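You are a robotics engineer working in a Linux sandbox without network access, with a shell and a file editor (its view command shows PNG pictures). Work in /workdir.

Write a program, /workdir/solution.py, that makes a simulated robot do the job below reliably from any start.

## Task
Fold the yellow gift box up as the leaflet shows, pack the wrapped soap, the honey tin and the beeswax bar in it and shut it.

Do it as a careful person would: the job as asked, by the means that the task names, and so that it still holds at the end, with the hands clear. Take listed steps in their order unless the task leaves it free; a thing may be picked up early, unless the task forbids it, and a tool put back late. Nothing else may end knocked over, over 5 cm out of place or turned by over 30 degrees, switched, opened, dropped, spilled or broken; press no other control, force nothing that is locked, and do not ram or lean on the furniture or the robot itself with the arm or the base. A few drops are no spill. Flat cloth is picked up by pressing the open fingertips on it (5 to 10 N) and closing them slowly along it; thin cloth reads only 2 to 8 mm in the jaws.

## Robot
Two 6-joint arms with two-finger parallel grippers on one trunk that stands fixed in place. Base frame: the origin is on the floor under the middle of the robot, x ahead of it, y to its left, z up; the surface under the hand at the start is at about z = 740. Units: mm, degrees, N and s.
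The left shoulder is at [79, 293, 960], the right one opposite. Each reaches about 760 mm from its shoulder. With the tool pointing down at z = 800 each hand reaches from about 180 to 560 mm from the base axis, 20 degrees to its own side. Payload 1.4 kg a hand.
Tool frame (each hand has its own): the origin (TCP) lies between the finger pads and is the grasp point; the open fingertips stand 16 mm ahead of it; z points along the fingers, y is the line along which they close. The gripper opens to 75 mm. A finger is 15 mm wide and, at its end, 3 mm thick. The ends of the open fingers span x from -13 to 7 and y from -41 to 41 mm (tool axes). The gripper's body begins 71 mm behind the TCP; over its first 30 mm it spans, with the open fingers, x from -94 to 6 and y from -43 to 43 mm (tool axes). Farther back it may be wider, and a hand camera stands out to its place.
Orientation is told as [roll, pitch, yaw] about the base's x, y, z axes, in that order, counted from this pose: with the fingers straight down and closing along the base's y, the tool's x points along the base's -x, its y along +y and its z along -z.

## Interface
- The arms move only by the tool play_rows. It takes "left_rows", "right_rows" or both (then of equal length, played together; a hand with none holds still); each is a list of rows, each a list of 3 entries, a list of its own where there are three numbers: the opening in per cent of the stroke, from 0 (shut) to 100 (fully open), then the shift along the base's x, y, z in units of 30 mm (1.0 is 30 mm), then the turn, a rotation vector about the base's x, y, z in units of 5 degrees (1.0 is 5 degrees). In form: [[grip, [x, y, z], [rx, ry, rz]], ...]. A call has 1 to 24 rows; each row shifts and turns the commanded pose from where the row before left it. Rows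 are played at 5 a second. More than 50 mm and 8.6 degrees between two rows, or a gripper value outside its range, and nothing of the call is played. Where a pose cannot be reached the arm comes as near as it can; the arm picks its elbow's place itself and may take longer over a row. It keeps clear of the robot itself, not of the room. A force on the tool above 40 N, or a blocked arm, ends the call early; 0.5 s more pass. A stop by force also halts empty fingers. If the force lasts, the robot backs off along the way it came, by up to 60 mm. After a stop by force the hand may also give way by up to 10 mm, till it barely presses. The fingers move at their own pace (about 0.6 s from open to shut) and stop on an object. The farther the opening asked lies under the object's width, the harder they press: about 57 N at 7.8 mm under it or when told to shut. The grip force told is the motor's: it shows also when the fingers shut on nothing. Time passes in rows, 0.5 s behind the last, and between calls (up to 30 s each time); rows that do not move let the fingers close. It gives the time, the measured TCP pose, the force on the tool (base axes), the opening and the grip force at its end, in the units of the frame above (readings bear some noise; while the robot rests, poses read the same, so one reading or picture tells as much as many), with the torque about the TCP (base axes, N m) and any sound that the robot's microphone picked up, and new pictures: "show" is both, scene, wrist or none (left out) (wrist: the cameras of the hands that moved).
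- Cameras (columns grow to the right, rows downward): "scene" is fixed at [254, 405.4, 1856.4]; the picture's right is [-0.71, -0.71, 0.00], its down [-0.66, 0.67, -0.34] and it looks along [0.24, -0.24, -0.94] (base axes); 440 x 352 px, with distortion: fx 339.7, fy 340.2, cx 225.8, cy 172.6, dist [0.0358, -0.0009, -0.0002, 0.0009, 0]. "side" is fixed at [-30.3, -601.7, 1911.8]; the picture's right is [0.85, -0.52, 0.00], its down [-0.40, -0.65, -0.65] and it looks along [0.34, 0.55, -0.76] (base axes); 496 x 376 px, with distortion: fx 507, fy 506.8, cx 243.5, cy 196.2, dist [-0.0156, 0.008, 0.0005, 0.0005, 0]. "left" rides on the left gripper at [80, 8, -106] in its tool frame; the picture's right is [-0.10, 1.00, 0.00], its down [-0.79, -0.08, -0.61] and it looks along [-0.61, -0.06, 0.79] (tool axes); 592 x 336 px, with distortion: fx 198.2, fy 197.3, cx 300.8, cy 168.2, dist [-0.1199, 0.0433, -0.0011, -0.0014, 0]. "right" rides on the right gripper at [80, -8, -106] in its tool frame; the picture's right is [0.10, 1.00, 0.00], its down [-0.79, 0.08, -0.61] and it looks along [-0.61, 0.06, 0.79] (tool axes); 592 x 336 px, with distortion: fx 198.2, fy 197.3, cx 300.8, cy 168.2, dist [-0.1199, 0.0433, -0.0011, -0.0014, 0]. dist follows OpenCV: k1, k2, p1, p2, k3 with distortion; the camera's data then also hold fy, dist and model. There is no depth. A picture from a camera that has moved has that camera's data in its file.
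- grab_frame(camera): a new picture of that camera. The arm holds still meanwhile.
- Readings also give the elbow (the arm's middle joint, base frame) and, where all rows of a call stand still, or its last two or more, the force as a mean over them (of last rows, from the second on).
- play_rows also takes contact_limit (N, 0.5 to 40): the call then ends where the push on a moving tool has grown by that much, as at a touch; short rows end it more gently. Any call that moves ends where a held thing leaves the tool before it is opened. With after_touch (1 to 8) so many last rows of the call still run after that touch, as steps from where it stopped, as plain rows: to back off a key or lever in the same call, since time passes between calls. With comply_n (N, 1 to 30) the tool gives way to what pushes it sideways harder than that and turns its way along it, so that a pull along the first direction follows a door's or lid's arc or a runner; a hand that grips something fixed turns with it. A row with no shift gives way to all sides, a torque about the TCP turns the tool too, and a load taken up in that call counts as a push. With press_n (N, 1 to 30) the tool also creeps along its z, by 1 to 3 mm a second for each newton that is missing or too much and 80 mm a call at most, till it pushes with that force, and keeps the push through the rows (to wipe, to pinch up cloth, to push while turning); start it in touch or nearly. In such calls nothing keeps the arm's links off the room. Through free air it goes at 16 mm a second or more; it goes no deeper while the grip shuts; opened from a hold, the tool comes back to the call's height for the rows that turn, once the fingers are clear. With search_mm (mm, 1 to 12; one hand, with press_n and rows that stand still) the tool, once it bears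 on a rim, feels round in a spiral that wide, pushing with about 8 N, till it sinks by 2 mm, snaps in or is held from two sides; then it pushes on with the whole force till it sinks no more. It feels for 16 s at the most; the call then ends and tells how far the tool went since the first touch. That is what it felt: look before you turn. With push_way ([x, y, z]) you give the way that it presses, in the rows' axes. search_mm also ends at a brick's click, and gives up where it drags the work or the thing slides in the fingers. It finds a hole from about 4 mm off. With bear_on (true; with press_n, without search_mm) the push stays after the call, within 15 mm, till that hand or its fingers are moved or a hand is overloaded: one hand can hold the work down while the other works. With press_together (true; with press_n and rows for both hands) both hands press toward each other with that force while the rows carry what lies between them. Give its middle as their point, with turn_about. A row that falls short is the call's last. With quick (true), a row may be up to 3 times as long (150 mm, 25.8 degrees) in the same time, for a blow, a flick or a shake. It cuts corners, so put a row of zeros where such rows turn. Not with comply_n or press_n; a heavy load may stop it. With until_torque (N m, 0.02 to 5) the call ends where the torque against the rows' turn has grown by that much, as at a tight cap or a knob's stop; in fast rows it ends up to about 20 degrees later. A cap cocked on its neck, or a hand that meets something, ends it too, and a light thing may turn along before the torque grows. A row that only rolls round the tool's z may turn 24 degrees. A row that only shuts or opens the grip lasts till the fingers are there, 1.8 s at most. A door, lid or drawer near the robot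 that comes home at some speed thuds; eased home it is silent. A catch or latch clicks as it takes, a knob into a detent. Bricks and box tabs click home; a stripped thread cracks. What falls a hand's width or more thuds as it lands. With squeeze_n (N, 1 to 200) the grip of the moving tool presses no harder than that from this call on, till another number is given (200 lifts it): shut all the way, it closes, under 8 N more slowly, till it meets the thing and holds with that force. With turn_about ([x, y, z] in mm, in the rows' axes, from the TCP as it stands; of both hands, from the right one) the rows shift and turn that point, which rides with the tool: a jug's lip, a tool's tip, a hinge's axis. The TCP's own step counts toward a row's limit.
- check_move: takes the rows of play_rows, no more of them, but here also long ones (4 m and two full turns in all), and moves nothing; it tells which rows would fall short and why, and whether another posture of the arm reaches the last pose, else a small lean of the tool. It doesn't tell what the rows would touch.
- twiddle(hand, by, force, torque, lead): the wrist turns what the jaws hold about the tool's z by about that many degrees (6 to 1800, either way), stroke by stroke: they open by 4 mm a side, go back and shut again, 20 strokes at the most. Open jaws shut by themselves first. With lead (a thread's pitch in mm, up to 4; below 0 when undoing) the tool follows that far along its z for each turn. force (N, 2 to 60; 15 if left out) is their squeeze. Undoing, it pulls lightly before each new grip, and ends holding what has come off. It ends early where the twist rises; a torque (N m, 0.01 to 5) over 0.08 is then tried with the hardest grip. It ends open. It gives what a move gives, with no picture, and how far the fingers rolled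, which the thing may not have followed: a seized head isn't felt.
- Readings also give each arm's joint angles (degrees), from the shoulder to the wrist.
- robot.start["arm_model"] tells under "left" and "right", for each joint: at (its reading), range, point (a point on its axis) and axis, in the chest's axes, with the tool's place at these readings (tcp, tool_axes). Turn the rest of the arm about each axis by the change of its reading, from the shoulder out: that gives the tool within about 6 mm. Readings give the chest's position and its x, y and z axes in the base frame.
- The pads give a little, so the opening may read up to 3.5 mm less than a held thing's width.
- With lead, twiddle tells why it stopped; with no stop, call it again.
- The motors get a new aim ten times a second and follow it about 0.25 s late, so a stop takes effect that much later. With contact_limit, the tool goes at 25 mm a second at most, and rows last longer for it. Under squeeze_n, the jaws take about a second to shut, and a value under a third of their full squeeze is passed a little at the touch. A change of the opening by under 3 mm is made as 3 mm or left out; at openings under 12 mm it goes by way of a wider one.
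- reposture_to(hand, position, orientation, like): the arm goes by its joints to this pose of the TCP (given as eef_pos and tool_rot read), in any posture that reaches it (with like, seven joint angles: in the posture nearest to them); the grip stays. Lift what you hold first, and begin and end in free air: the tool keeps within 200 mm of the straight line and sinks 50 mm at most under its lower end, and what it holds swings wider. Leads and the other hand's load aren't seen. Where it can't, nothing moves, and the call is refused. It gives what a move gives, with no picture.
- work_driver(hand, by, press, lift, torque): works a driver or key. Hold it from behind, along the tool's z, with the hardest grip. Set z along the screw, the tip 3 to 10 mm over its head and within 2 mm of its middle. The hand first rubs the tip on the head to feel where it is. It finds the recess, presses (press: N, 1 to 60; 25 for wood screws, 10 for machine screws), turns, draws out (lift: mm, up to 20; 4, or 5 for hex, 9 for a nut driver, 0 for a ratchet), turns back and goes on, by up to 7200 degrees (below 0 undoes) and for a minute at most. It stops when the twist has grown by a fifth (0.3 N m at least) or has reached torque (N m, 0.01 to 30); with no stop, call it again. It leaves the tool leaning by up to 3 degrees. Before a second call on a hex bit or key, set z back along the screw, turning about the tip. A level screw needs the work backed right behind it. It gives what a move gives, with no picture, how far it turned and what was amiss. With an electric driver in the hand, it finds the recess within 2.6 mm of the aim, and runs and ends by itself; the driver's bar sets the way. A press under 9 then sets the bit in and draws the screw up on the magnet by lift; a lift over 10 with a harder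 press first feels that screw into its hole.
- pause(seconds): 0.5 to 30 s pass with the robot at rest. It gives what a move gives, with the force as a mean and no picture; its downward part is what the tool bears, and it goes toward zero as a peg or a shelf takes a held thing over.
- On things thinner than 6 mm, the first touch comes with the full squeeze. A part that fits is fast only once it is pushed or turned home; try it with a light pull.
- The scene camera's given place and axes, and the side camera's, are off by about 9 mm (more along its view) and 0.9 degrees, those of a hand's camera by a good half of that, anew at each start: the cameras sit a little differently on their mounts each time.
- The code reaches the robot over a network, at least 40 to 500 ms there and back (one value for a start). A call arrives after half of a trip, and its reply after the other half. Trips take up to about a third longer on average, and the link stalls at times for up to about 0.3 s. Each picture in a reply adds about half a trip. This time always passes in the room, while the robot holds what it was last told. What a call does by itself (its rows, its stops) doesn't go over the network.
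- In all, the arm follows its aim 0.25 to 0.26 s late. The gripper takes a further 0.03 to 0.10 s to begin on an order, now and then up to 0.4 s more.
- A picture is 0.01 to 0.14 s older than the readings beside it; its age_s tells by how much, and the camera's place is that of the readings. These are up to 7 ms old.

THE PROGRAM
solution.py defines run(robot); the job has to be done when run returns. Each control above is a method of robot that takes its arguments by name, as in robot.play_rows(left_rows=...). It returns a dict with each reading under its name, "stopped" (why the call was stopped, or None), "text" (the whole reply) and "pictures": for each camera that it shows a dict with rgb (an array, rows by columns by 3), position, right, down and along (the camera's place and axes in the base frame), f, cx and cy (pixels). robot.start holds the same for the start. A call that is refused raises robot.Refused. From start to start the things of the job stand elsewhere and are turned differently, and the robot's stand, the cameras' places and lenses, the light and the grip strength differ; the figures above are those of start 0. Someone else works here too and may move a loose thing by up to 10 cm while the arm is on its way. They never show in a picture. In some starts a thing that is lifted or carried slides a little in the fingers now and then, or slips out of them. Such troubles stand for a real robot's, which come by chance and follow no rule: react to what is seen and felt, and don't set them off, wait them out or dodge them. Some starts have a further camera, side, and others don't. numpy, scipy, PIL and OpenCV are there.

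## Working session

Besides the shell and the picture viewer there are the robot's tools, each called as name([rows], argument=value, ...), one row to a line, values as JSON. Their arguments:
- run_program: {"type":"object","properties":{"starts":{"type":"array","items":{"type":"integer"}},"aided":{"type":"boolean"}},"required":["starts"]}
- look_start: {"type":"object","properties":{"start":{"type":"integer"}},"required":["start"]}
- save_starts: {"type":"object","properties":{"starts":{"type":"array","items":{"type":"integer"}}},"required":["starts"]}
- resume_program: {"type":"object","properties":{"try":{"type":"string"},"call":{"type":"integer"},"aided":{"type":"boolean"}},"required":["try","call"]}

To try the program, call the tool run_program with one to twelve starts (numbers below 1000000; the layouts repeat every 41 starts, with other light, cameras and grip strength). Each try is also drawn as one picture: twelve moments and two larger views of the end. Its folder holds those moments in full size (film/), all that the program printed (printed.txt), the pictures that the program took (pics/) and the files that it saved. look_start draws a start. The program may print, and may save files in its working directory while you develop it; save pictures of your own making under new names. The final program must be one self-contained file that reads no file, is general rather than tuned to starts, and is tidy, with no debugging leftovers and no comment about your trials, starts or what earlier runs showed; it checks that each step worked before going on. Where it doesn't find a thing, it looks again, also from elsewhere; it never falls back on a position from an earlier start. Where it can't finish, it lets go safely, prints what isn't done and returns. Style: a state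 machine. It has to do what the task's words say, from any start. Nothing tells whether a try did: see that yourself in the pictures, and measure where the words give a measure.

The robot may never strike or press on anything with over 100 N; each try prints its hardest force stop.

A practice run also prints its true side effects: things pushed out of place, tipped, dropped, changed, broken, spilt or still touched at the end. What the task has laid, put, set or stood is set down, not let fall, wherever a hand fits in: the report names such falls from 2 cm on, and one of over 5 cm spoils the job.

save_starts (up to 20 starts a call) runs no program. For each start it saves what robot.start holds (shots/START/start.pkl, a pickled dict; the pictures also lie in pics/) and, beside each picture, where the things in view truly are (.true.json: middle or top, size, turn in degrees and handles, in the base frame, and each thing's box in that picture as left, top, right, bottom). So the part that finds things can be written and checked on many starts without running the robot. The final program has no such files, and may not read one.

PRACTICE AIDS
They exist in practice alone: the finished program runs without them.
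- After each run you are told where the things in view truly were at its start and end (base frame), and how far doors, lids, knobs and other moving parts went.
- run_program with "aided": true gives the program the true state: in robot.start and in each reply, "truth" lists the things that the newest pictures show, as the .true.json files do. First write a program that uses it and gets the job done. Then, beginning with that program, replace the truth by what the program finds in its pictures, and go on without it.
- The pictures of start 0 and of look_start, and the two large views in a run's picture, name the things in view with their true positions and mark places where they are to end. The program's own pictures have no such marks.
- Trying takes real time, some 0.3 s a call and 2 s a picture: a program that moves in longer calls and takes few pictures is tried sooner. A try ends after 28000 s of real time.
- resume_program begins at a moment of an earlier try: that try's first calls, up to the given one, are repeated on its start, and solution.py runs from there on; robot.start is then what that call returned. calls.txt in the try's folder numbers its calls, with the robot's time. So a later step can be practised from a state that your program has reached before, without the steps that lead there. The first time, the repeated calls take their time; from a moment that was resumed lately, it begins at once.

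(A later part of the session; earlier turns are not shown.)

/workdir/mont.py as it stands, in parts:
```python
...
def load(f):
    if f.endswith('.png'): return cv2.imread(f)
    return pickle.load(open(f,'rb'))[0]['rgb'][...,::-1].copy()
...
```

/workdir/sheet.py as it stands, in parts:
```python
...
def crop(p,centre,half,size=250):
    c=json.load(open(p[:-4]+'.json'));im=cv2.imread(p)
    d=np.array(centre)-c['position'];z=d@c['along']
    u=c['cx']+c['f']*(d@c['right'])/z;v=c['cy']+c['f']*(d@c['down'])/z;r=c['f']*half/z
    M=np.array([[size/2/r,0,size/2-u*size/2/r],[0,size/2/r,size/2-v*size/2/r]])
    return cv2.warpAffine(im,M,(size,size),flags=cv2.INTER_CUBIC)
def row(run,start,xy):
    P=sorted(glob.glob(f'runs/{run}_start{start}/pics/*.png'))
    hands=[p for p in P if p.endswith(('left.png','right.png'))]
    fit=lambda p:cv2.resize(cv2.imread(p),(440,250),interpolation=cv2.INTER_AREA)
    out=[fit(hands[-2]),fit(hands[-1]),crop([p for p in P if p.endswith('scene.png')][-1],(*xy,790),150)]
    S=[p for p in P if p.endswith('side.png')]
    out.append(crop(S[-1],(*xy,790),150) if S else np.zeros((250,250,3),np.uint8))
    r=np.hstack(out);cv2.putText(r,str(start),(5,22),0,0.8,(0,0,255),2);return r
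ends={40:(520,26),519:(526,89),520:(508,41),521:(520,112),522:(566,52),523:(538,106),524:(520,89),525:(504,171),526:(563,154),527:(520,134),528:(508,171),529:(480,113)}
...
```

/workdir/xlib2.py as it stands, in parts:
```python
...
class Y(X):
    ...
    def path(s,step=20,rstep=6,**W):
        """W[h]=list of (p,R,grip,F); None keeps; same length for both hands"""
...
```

View /workdir/check071_0.png

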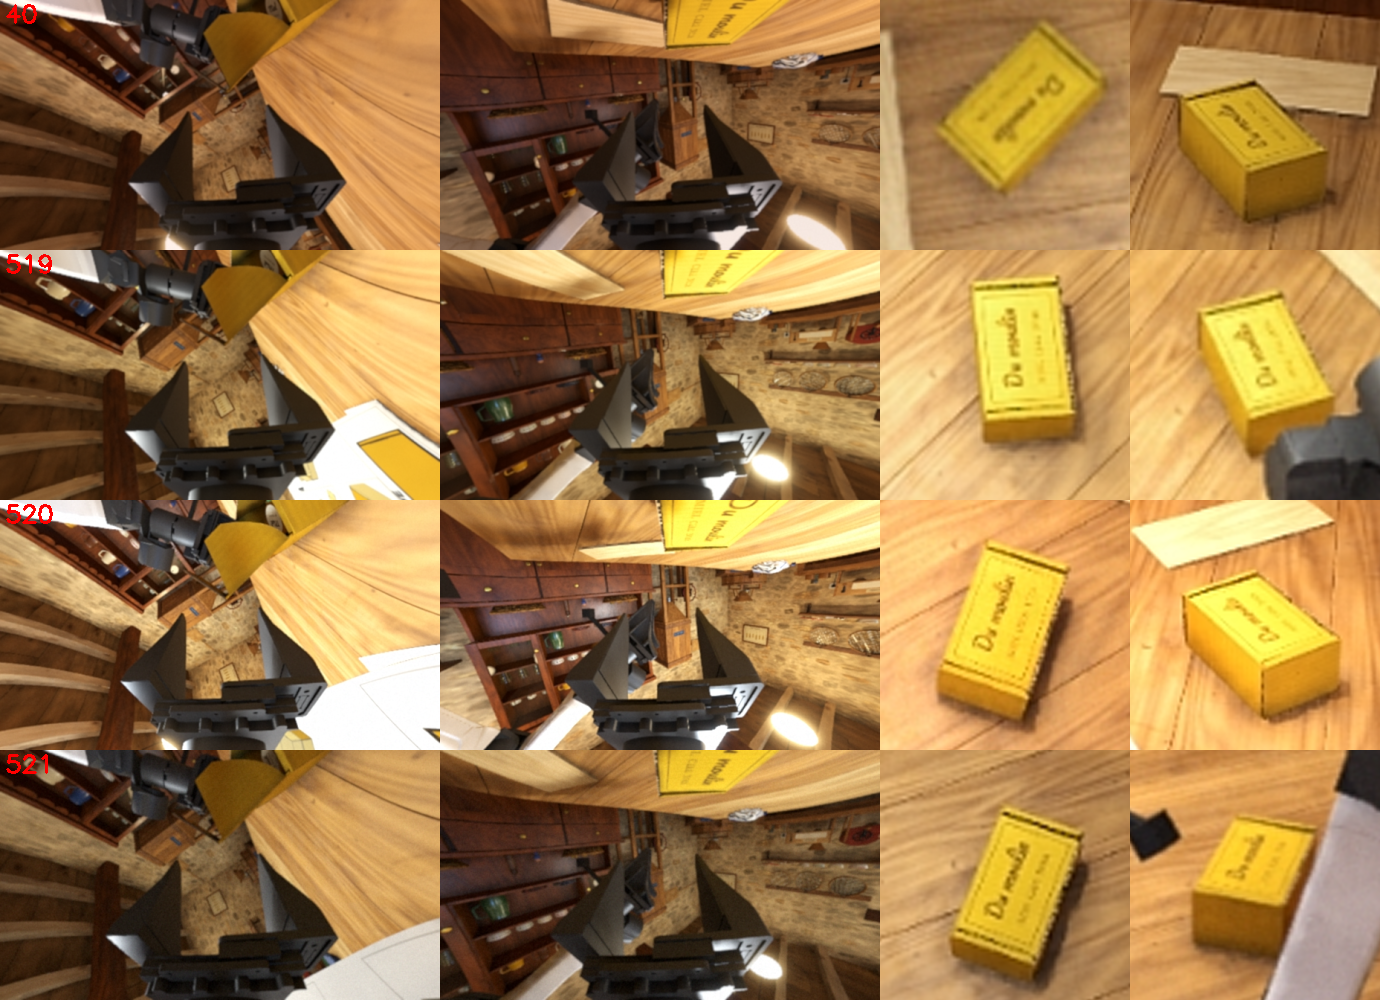

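```bash
cd /workdir && cat > sheet2.py <<'E'
from sheet import *
def yellow_centre(p):
    c=json.load(open(p[:-4]+'.json'));im=cv2.imread(p);h=cv2.cvtColor(im,cv2.COLOR_BGR2HSV)
    return c,im
def row2(run,start,xy):
    P=sorted(glob.glob(f'runs/{run}_start{start}/pics/*.png'))
    names=[os.path.basename(p)[4:-4] for p in P]
    last=max(i for i in range(len(P)-3) if names[i:i+4]==['right','right','scene','right'])
    scenes=[p for p in P[last+4:] if p.endswith('scene.png')][:3]
    out=[cv2.resize(cv2.imread(P[last+3]),(440,250),interpolation=cv2.INTER_AREA)]
    out+=[crop(p,(*xy,770),170) for p in scenes[:2]]
    out.append(crop([p for p in P if p.endswith('scene.png')][-1],(*xy,790),150))
    S=[p for p in P if p.endswith('side.png')]
    out.append(crop(S[-1],(*xy,790),150) if S else np.zeros((250,250,3),np.uint8))
    r=np.hstack(out);cv2.putText(r,str(start),(5,22),0,0.8,(0,0,255),2);return r
rows=[row2('071',s,xy) for s,xy in ends.items()]
for k in range(3): cv2.imwrite(f'check071b_{k}.png',np.vstack(rows[4*k:4*k+4]))
E
python3 sheet2.py
```

```text
(no output)
```

View /workdir/check071b_0.png

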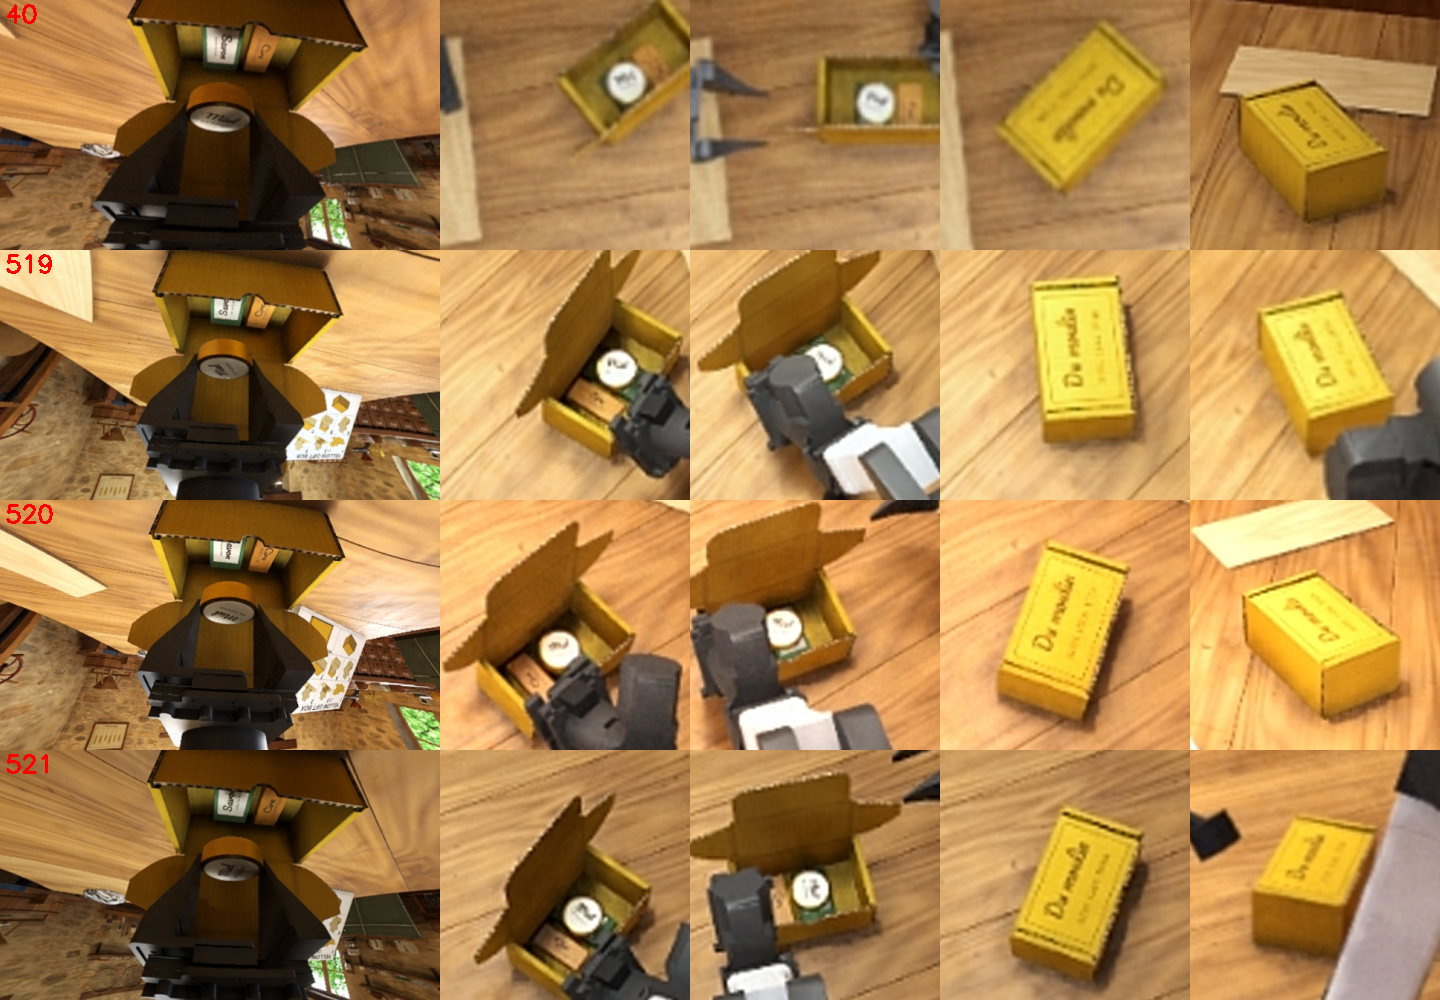

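View /workdir/check071b_1.png

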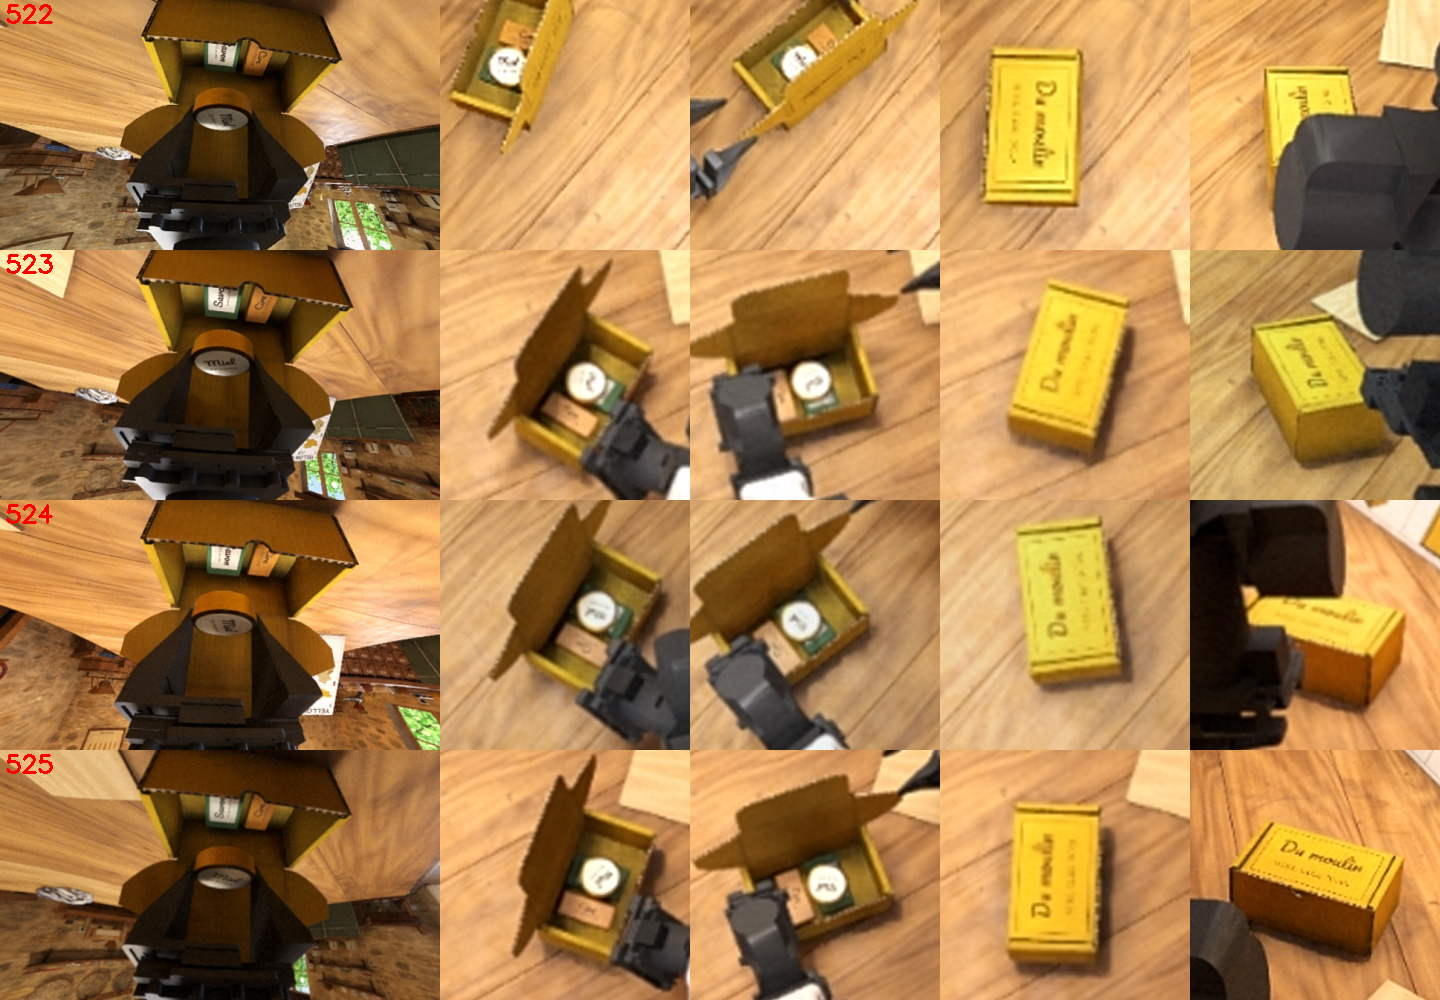

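View /workdir/check071b_2.png

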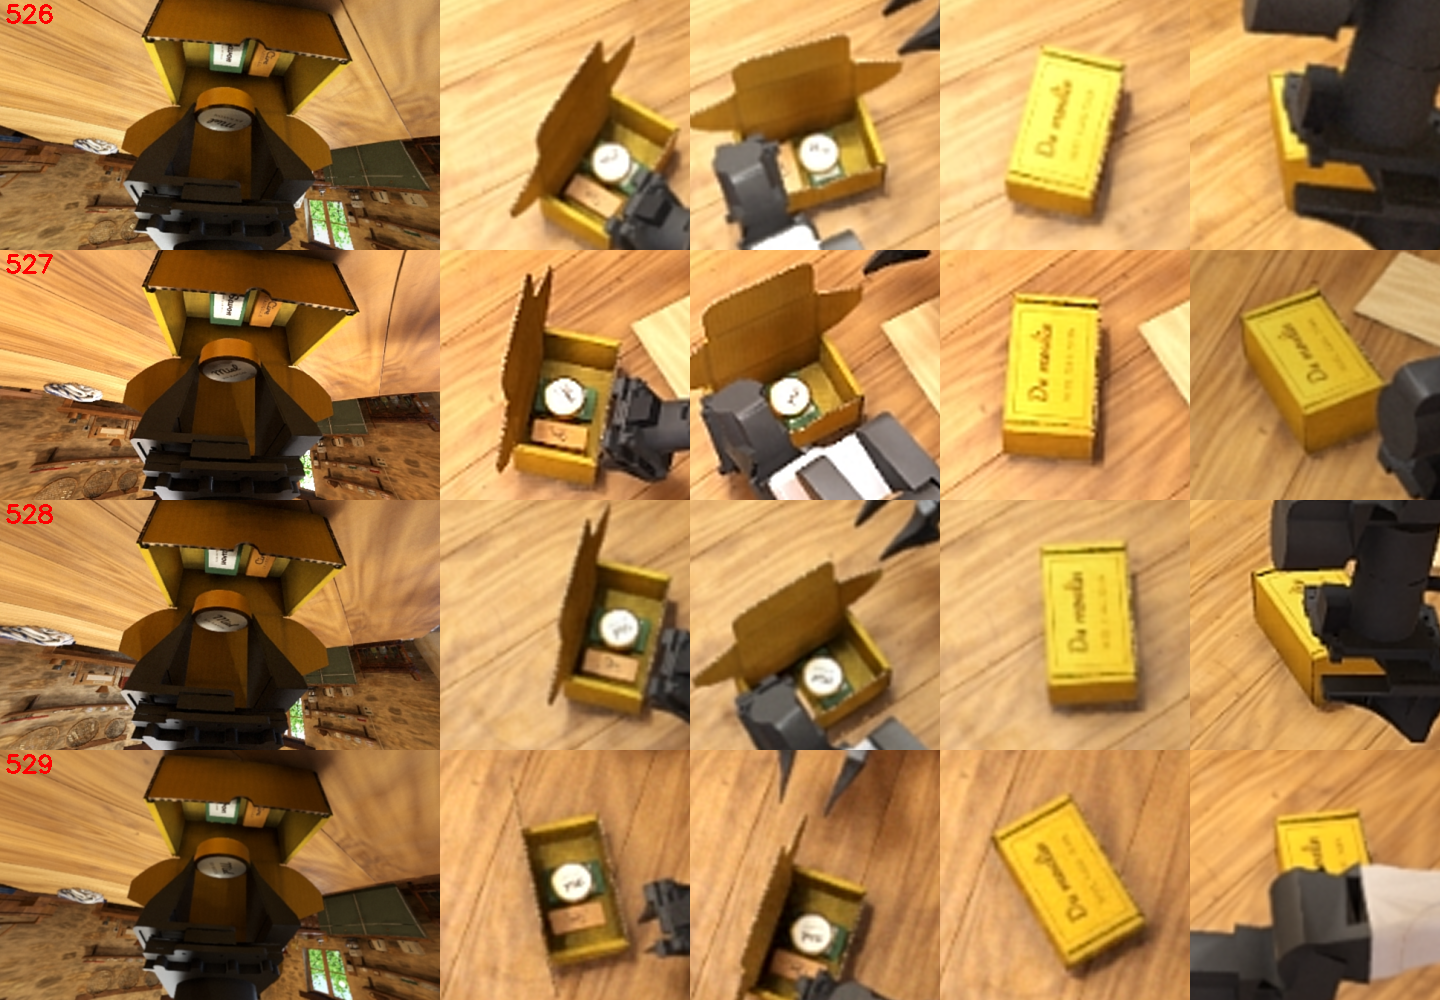

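```bash
cd /workdir; sed -n 320,520p src/e_job.py
```

```text
            self.travel(side, joints_at(self.belief, side, path[0], place))
            self.follow(side, path, place)

    def carry(self, side, legs):
        """Slides the box, which this hand holds, through these places."""
        grip, start = self.held(side), self.belief.place
        way = np.vstack([np.linspace(a, b, 4)[1:] for a, b in zip([start, *legs], legs)])
        card = np.vstack(panel_points(self.belief.folds, "rim"))
        self.make_way(-side, [self.planner.spheres(side, grip, place) for place in way]
                      + [(placed(place, card), np.full(len(card), -25)) for place in way])

        def at(place, lift, force):
            axes, origin = table_frame(place)
            return grip.then(grip.point + lift * Z, stride=16).moved(axes, origin - TABLE * Z).then(force=force)

        if self.holds[side] == "flat":
            # The fingertips only both bear on the card, and turn it, while they do not pull it.
            path = Path()
            for place, before in zip(way[2::3], [start, *legs]):
                pull = vec(*(place - before)[:2], 0)
                path += [at(vec(*before[:2], place[2]), 0, grip.force).then(dwell=0.4),
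                         at(place, 0, grip.force + 7 * pull / (norm(pull) + 1)).then(dwell=0.4),
                         at(place, 0, grip.force).then(dwell=0.2)]
        else:
            path = Path(at(place, 1, 0 * Z) for place in way)
            path.append(at(way[-1], 0, grip.force[2] * Z).then(trim=2.5, expect=(0.8, 14)))
        self.belief.mean[self.belief.slots["place"]] = legs[-1]
        self.belief.loosen("place", (3, 3, 1.5))
        self.follow(side, path, ON_TABLE)

    def plan_station(self, side, kind, tasks, shapes, places):
        """(score, side, grip's arguments, places on the way) for each way this hand can bring the box."""
        operation, options = GRIPS[kind]
        if self.holds[side] == kind:
            grips = [(None, self.held(side))]
        else:
            paths = [(option, sided(operation, side, self.belief.folds, *option)) for option in options]
            grips = [(option, path[-1]) for option, path in paths
                     if self.planner.comfort_here([Task(side, path)], footing=FOOTING * 0.3) > 0]
        plans = []
        for option, grip in grips:
            exit_ = Task(side, release(grip)[-1:])
            score, legs = self.planner.station(side, grip, [exit_, *tasks(grip)], shapes, places, kind == "flat")
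            if legs is not None:
                plans.append((score, side, option, legs))
        return plans

    def station(self, holders, kind, tasks, shapes=(), liked=()):
        """Has one of the holders take the box and slide it to where `tasks(side, grip)` have room."""
        shapes = [self.belief.folds] + [{**self.belief.folds, **shape} for shape in shapes]
        for relayed, (attempt, places) in itertools.product((False, True), enumerate([*liked, PLACES, FINE_PLACES])):
            if relayed and not attempt:
                self.relay(holders, kind)
            plans = [plan for side in holders
                     for plan in self.plan_station(side, kind, functools.partial(tasks, side), shapes, places)]
            if plans:
                _, side, option, legs = max(plans, key=lambda plan: plan[0] + 2 * (plan[1] == holders[0]))
                self.bring(side, kind, option, legs)
                return side
        raise Trouble("there is no place with room for this step")

    def relay(self, holders, kind):
        """Has the other hand slide the box to where a holder can take it."""
        operation, options = GRIPS[kind]
        plans = []
        for side, option in itertools.product(holders, options):
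            task = Task(side, sided(operation, side, self.belief.folds, *option))
            plans += self.plan_station(-side, kind, lambda grip: [task], [self.belief.folds], PLACES)
        if plans:
            _, side, option, legs = max(plans, key=lambda plan: plan[0])
            self.bring(side, kind, option, legs)

    def bring(self, side, kind, option, legs):
        if option is not None:
            self.let_go(-side)
            self.hold(side, kind, GRIPS[kind][0], *option)
            if kind == "front":
                self.belief.reset("front", UPRIGHT - 1, 2)
        if legs:
            self.let_go(-side)
            self.carry(side, legs)

    def bear_down(self, side, force):
        self.follow(side, [self.held(side).then(force=-force * Z)])

    # ------------------------------------------------------------------------- the states

    def survey(self):
        aside = vec(15 * (self.tries[State.SURVEY, None] - 1), 0, 0, 0, 0, 0)
        for side, arm in self.rig.arms.items():
            self.rig.swing(side, [lifted(arm.aim, 50), PARKED[side] + side * aside], STROKE)
        fixed = [self.rig.view(name) for name in self.rig.fixed_cameras]
        for view in fixed:
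            self.belief.reset("place", (420, 150, 0), (300, 300, 90))
            self.belief.locate(view, 88, 300)
            if self.belief.fit([view]):
                break
        else:
            raise Trouble("the blank is not to be seen")
        self.note_room(fixed)
        self.surveyed = True

    def calibrate(self, side):
        """Photographs the flat blank from several postures, which tells the arm's errors."""
        shots = []
        for q, gap in zip(self.viewpoints(side), itertools.cycle((STROKE, 35, 10))):
            self.travel(side, q, gap)
            shots.append([self.rig.view("scene"), self.rig.view(HAND[side])])
        self.travel(side, PARKED[side])
        hand_views = [view for view in self.first_views if view.side == side] + [shot[1] for shot in shots]
        self.belief.fit_mount(side, hand_views)
        matches = 0
        for self.views in shots:
            if not self.belief.fit(self.views[:1]):
                self.belief.locate(self.views[0], 48, 160)
            matches += self.belief.fit(self.views)
        if matches < len(shots) - 2:
            raise Trouble(f"the {HAND[side]} camera does not see the blank well")
        self.calibrated.add(side)
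        if len(self.calibrated) == 2:
            self.views = [self.rig.view(name) for name in self.rig.fixed_cameras]
            self.belief.fit(self.views)
            self.note_room(self.views + [view for view in self.first_views if view.side == RIGHT])

    def viewpoints(self, side, count=6):
        """Unlike postures from which a hand's camera sees the blank, in a short order."""
        centre = vec(*self.belief.place[:2], TABLE)
        bearing = atan2(*(centre - shoulder_of(side))[1::-1])
        low, high = np.r_[bearing - 35, LOWEST[1:] + 8], np.r_[bearing + 35, HIGHEST[1:] - 8]
        q = self.planner.random.uniform(low, high, (40000, 6))
        arm = Posture(side, q)
        eye, sight = arm.tcp + arm.axes @ EYE, arm.axes @ SIGHT
        distance = norm(centre - eye)
        good = ((dot(centre - eye, sight) > 0.9 * distance) & (eye[:, 2] - TABLE > 0.55 * distance) & (distance > 200)
                & (arm.axes[:, 2, 2] < -0.6) & (arm.tcp[:, 2] > TABLE + 60))
        q, distance = q[good], distance[good]
        spheres = Posture(side, q).spheres(STROKE)
        room = np.min([self.planner.clearance(*spheres), apart(spheres, self.arm_spheres(-side)) - 30,
                       (spheres[0][..., 2] - spheres[1]).min(-1) - TABLE, 6 * leeway(side, q)], 0)
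        candidates = q[room > 45][np.argsort(distance[room > 45])[:max(30, (distance[room > 45] < 310).sum())]]
        if len(candidates) < count:
            raise Trouble("there is no room to look at the blank")
        chosen = [candidates[norm(candidates - self.rig.arms[side].aim).argmin()]]
        while len(chosen) < count:
            distances = norm((candidates[:, None] - chosen) * (2, 1, 1, 1, 1, 0.6)).min(1)
            chosen.append(candidates[np.argsort(distances)[int(0.85 * len(distances))]])
        orders = ([chosen[0], *rest] for rest in itertools.permutations(chosen[1:]))
        return min(orders, key=lambda order: np.abs(np.diff([*order, PARKED[side]], axis=0)).max(1).sum())

    def first_with_room(self, ways, footing=FOOTING):
        """Of (way, tasks) in the order of liking, the first with ample room here, or the best, or None."""
        best = (-np.inf, None)
        for way, tasks in ways:
            best = max(best, (self.planner.comfort_here(tasks, footing=footing), way), key=lambda pair: pair[0])
            if best[0] > AMPLE:
                break
        return best[1]

    def crease_ways(self, peak):
        return [((side, peak, anchor, y), [Task(side, sided(crease_front, side, {}, peak, anchor, y))])
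                for side, y, anchor in itertools.product(HAND, (35, -35), (1, -1))
                if len(self.misses[side, peak, anchor, y]) < 2]

    def raise_ways(self, angle):
        ways = []
        for (spot, y), slant, yaw, side in itertools.product(FRONT_PRESSES, slants_for(angle), PUSHING_YAWS, HAND):
            presser, swing = sided(press, -side, {}, *spot), sided(raise_front, side, {"front": angle}, slant, yaw, y)
            ways.append(((side, slant, yaw, y, spot), [Task(-side, presser, swing[0]), Task(side, swing, presser[-1])]))
        return ways

    def promising_tasks(self, programmes, places):
        """Tasks that have room at one of these places, the best first. A programme lists the ways of each step."""
        cost, choices = norm((places - self.belief.place) * (1, 1, 6)) / 60, []
        for steps in programmes:
            scores = [np.array([self.planner.comfort(places, tasks, [], FLAT_FOOTING, 400) for _, tasks in ways])
                      for ways in steps]
            total = np.min([score.max(0) for score in scores], 0) - cost
            for k in np.argsort(-total)[:3]:
                if np.isfinite(total[k]):
                    best_ways = [ways[score[:, k].argmax()] for ways, score in zip(steps, scores)]
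                    choices.append((total[k], [task for _, tasks in best_ways for task in tasks]))
        return [tasks for _, tasks in sorted(choices, key=lambda choice: -choice[0])]

    def drag_blank(self, programmes):
        """Slides the blank under the fingertips to where one of the programmes has room, if it can unturned."""
        here, folds = self.belief.place, self.belief.folds
        for places in (here + SHIFTS, here + NUDGES):
            places = places[self.planner.box_clearance(folds, places) > 6]
            for tasks in self.promising_tasks(programmes, places) if len(places) else ():
                plans = [plan for side in HAND
                         for plan in self.plan_station(side, "flat", lambda grip: tasks, [folds], places)]
                if plans:
                    self.drag(*max(plans, key=lambda plan: plan[0])[1:])
                    raise Shifted("the blank has been slid")
        raise Trouble("there is no place with room for the front wall")

    def drag(self, side, option, legs):
        """The card slips under the fingertips, so they go farther than it has to where there is room."""
        here, grip = self.belief.place, sided(grip_flat, side, {}, *option)[-1]
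        farther = ([leg + share * (leg - here) for leg in legs] for share in (0.3, 0.15) if legs)
        self.bring(side, "flat", option,
```

```bash
cd /workdir && sed -n 520,696p src/e_job.py; sed -n 1,40p src/a_geom.py; grep -n "def set_good" -A22 src/d_ops.py; grep -n "def pick_good" -A22 src/d_ops.py; grep -n "Refused" solution.py
```

```text
        self.bring(side, "flat", option,
                   next((way for way in farther if self.planner.carry_room(side, grip, [here, *way])), legs))
        self.let_go(side)
        self.belief.locate(self.rig.view("scene"), 32, 60)
        self.look([side], ["front"])

    def crease_front(self):
        programmes = [(self.crease_ways(peak), self.raise_ways(rest_after(peak))) for peak in CREASE_PEAKS]
        way = self.first_with_room([way for creases, raises in programmes if self.first_with_room(raises)
                                    for way in creases], FLAT_FOOTING)
        if not way:
            return self.drag_blank(programmes)
        misses, (side, peak, anchor, y) = self.misses[way], way
        force = 16 + 4 * min(self.tries[State.CREASE_FRONT, None], 2.5)
        path = self.begin(side, crease_front, peak, anchor, y, force, sum(misses))
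        self.follow(side, path.stage("start"))
        for move in path.stage("ease"):
            if self.rig.gap(side) > 69:     # the table's friction keeps the outer fingertip from the edge
                self.follow(side, [move])
        span = self.rig.gap(side)           # from the edge to the fingertip that is to stand on the crease
        self.follow(side, path.stage("roll"))
        self.creased = 60 <= self.rig.gap(side) <= 72
        self.expect(1, front=rest_after(peak) * self.creased)
        self.follow(side, path.stage("leave"))
        self.engaged.discard(side)
        if not self.creased:
            misses.append(np.clip(67.5 - span, -2, 5))
            raise Trouble("the front wall's edge has slipped off the finger")

    def raise_front(self):
        ways = self.raise_ways(self.belief.folds["front"])
        way = self.first_with_room(pair for pair in ways if pair[0] != self.last_way) or self.first_with_room(ways)
        if not way:
            return self.drag_blank([[ways]])
        self.last_way = way
        side, *way, spot = way
        self.go_to(side, sided(raise_front, side, self.belief.folds, *way), self.belief.place)
        self.hold(-side, "press", press, *spot)
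        self.follow(side, self.begin(side, raise_front, *way))
        self.let_go(-side)
        for name in ("left front ear", "right front ear"):
            self.belief.reset(name, -10, 4)
        self.pushes, before = self.pushes + 1, self.belief.place
        self.end(side, front=88)
        self.slid = norm((self.belief.place - before) * (1, 1, 1.5)) > 6

    def take_tipped(self, side, operation, tilts):
        """The other hand tips the blank; this one takes a flap of it, and both lower it again."""
        path = self.begin(side, operation)
        grip = self.held(-side).then(force=0 * Z, stride=12)
        tips = Path(tilted(grip if side == LEFT else grip.mirrored(), tilt) for tilt in tilts).on(side)
        self.follow(-side, [grip, tips[0]])
        self.follow(side, path.stage("start"))
        self.rig.follow({side: path.stage("lower"), -side: tips[1:]}, self.belief.place)
        return path.stage("bend")

    def tipped_tasks(self, holder, grip, operation, tilts):
        path = sided(operation, -holder, self.belief.folds)
        tipped = Path([tilted(grip if holder == RIGHT else grip.mirrored(), tilts[0])]).on(-holder)[0]
        return path, [Task(-holder, path.stage("start", "lower"), tipped)]

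    def raise_back(self):
        def tasks(holder, grip):
            path, tipping = self.tipped_tasks(holder, grip, raise_back, BACK_TILTS)
            presser = sided(press, holder, {}, *BACK_PRESS)
            return tipping + [Task(holder, presser), Task(-holder, path.stage("bend"), presser[-1])]

        holder = self.station([LEFT, RIGHT], "front", tasks, [{"back": 40}, {"back": 60}])
        self.unfolded = {name for name in self.unfolded if name.endswith("ear")}
        swing = self.take_tipped(-holder, raise_back, BACK_TILTS)
        self.holds[-holder] = "wing"
        self.expect(3, back=14, **{SIDE[-holder] + "wing": 20})
        self.hold(holder, "press", press, *BACK_PRESS)
        self.follow(-holder, swing)
        self.holds[-holder] = None
        self.expect(4, lid=-8, **{SIDE[-holder] + "wing": 3})
        self.belief.reset("back", 64, 6)
        self.let_go(holder)
        self.end(-holder, back=64)

    def side_station(self, side):
        """The other hand brings the box to where this one can do the ears and the flap of its side."""
        def tasks(holder, grip):
            path, tipping = self.tipped_tasks(holder, grip, crease_flap, FLAP_TILTS)
            ears = [sided(fold_ear, side, self.belief.folds, wall) for wall in self.open_ears(side)]
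            return tipping + [Task(side, part, grip) for part in (path.stage("bend"), *ears)]

        self.station([-side], "front", tasks)

    def fold_ears(self, side):
        self.side_station(side)
        self.bear_down(-side, 8)
        for wall in self.open_ears(side):
            name, path = f"{SIDE[side]}{wall} ear", self.begin(side, fold_ear, wall)
            self.unfolded.discard(name)
            self.follow(side, path)
            self.end(side, *["back"] * (wall == "back"), **{name: 75})

    def crease_flap(self, side):
        self.side_station(side)
        bend = self.take_tipped(side, crease_flap, FLAP_TILTS)
        self.bear_down(-side, 6)
        self.follow(side, bend)
        self.expect(2, **{SIDE[side] + "top": 1, SIDE[side] + "inner": 1})
        self.end(side, **{SIDE[side] + "outer": 30})

    def roll_wall(self, side):
        folds, first = self.belief.folds, not self.latched
        rolls = {s: sided(roll_wall, s, folds) for s in HAND}
        if first:
            ear = sided(hold_back_ear, -side, folds)
            tasks = [Task(-side, ear), Task(side, rolls[side], ear[-1]), Task(-side, rolls[-side], rolls[side][-1])]
            if self.holds[side] != "front" or self.planner.comfort_here(tasks) < 6:
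                self.station([side], "front", lambda holder, grip: [Task(-side, ear.stage("start"), grip), *tasks])
            ear = self.hold(-side, "ear", hold_back_ear)
            self.expect(2, back=68, **{SIDE[-side] + "back ear": UPRIGHT})
        else:
            self.station([-side], "wall", lambda holder, grip: [Task(side, rolls[side], grip)])
            self.bear_down(-side, 6)
        path = self.begin(side, roll_wall)
        self.follow(side, path.stage("start"))
        if first:
            self.follow(-side, ear.stage("upright"))
        self.rolled.add(side)
        self.expect(8, **{SIDE[side] + name: angle for name, angle in CURLED.items()})
        if not self.latch(side, path):
            self.follow(side, sided(leave_wall, side, folds))
            self.engaged.discard(side)
            raise Trouble("the tab did not click")
        self.latched.add(side)
        self.expect(1, front=UPRIGHT, back=UPRIGHT, **{SIDE[side] + name: angle for name, angle in LATCHED.items()})
        self.follow(side, path.stage("hold"))
        self.holds[side] = "wall" if first else "latch"
        self.belief.loosen("lid", 4)
        self.let_go(-side)

    def latch(self, side, path):
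        """Rolls the wall in and works on it until its tab is heard to click into the floor."""
        clicks, holding = self.rig.clicks, self.held(-side)
        self.follow(side, path.stage("roll"))
        for height in CLAMP_HEIGHTS:
            path = sided(roll_wall, side, self.belief.folds, height)
            for stage in ("clamp", "stroke", "harder"):
                try:
                    self.follow(side, path.stage(stage))
                except CutShort:        # that also ends the other hand's push
                    self.follow(-side, [holding])
                if self.rig.clicks > clicks:
                    return True
                if self.rig.gap(side) > 12:     # the tab has jammed on its way to the slot
                    break
        return False

    def facing(self, spot):
        """A frame at this spot whose x points away from the right shoulder."""
        return vec(*spot[:2], atan2(*(spot[:2] - shoulder_of(RIGHT)[:2])[::-1]))

    def look_down_on(self, spot):
        """A picture of a spot on the table, taken by the right hand from as near as it gets."""
        frame = self.facing(spot)
        paths = [Path.start((-back, 0, height), leaning(0, lean), STROKE) for back, height, lean in
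                 ((-20, 110, 15), (20, 110, 30), (-60, 150, -10), (70, 125, 38), (150, 140, 40), (30, 220, 25))]
        card = placed(self.belief.place, np.vstack(panel_points(self.belief.folds, "cloud")))

        def room(path):
            spheres = self.planner.spheres(RIGHT, path[0], frame)
            return min(self.planner.leeway(RIGHT, path[0], frame), apart(spheres, (card, np.zeros(len(card)))) - 15,
                       self.planner.clearance(*spheres) - 15, 6)

        self.go_to(RIGHT, max(paths, key=room), frame)
        return self.rig.view("right")

    def find_good(self, good):
        """Looks for a good until it has been seen twice at one spot, if possible from close by."""
        missed = None
        for lookout in [None, *LOOKOUTS]:
            for _ in range(3):
"""Folds the yellow gift box up, packs the soap, the wax and the tin in it and shuts it.

The program is a state machine (class Job, at the end). One hand holds the card while the other
makes a fold; after each fold the cameras measure the box, and the next state follows from that.

Units are mm, degrees, N and s. The box's frame lies on the table under the middle of its floor,
with x toward the lid and y to the left.
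"""
import collections
import enum
import functools
import itertools
import math
from dataclasses import dataclass, replace

import cv2
import numpy as np
from scipy.linalg import block_diag
from scipy.spatial import ConvexHull, cKDTree

X, Y, Z = np.eye(3)
LEFT, RIGHT = 1, -1
HAND = {LEFT: "left", RIGHT: "right"}
TABLE = 740.0


class Trouble(Exception):
    """A step did not go as planned; the hands have to let go and the box has to be looked at."""


class CutShort(Trouble):
    """The robot has ended a move early."""


class Slipped(CutShort):
    """What a hand held has left its fingers."""


class Shifted(Exception):
    """A thing is no longer where the step was planned for."""
324:def set_good(good, underside, grasp, height):
325-    """From this height down to where the good rests, and up again without it."""
326-    point, axes = good_pose(underside, grasp)
327-    above = vec(point[0] - 8, point[1], height)
328-    path = Path([Path.start(above, axes, 0)[0].then(squeeze=28)])
329-    path.to(point + 22 * Z, trim=1.5, expect=(good.width - 7, good.width + 4), within=8)
330-    path.to(point, force=-Z, stride=12, dwell=0.2, within=26)
331-    path.to(gap=good.width + 9, squeeze=FULL_SQUEEZE, stage="leave").to(point + 10 * Z, force=0 * Z)
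332-    return path.to(above, stride=22)
333-
334-
335-def slide_good(behind, shift, yaw, first_lean, last_lean):
336-    """In a frame that faces away from the arm: the shut fingers come down behind a good and shove it."""
337-    way, hooking = shift / norm(shift), first_lean > 50     # flat fingers have to bear on the good's edge
338-    start, end = (behind + along + (7 + max(lean - 50, 0) / 3) * Z
339-                  for along, lean in ((0 * X, first_lean), (shift, last_lean)))
340-    path = Path.start(start + vec(-10, 0, 60), leaning(0, first_lean, yaw), 0).to(start + 22 * Z, trim=2)
341-    path.to(start, force=-3 * hooking * Z, stride=10, dwell=0.4)
342-    path.to(end, leaning(0, last_lean, yaw), force=0 * Z, dwell=0.4)
343-    return path.to(end - 3 * way).to(end - 3 * way + 60 * Z, stride=22)
315:def pick_good(good, support, grasp):
316-    """In the good's frame: from above it, down to the grip and up again."""
317-    point, axes = good_pose(vec(-4, 0, support), grasp)
318-    holding = (good.width - 7, good.width + 4)
319-    path = Path.start(point + 60 * Z, axes, min(good.width + 32, STROKE)).to(point + 24 * Z, trim=1.5)
320-    path.to(point, within=9).to(gap=0, squeeze=28, expect=holding)
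321-    return path.to(point + 70 * Z, expect=holding)
322-
323-
324-def set_good(good, underside, grasp, height):
325-    """From this height down to where the good rests, and up again without it."""
326-    point, axes = good_pose(underside, grasp)
327-    above = vec(point[0] - 8, point[1], height)
328-    path = Path([Path.start(above, axes, 0)[0].then(squeeze=28)])
329-    path.to(point + 22 * Z, trim=1.5, expect=(good.width - 7, good.width + 4), within=8)
330-    path.to(point, force=-Z, stride=12, dwell=0.2, within=26)
331-    path.to(gap=good.width + 9, squeeze=FULL_SQUEEZE, stage="leave").to(point + 10 * Z, force=0 * Z)
332-    return path.to(above, stride=22)
333-
334-
335-def slide_good(behind, shift, yaw, first_lean, last_lean):
336-    """In a frame that faces away from the arm: the shut fingers come down behind a good and shove it."""
337-    way, hooking = shift / norm(shift), first_lean > 50     # flat fingers have to bear on the good's edge
950:        except self.robot.Refused as refusal:
```

```bash
cd /workdir && for r in 065 067 070 071; do echo -n "$r: "; ls -d runs/${r}_start* | sed 's/.*start//' | awk '{printf "%d ", $1%41}'; echo; done; cmp solution.py solution_071.py && echo same
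```

```text
065: 4 6 9 21 24 27 31 32 33 34 35 36 
067: 22 23 25 39 21 37 2 3 7 11 12 13 
070: 0 5 8 10 14 16 17 19 26 38 21 2 
071: 40 27 28 29 30 31 32 33 34 35 36 37 
same
```

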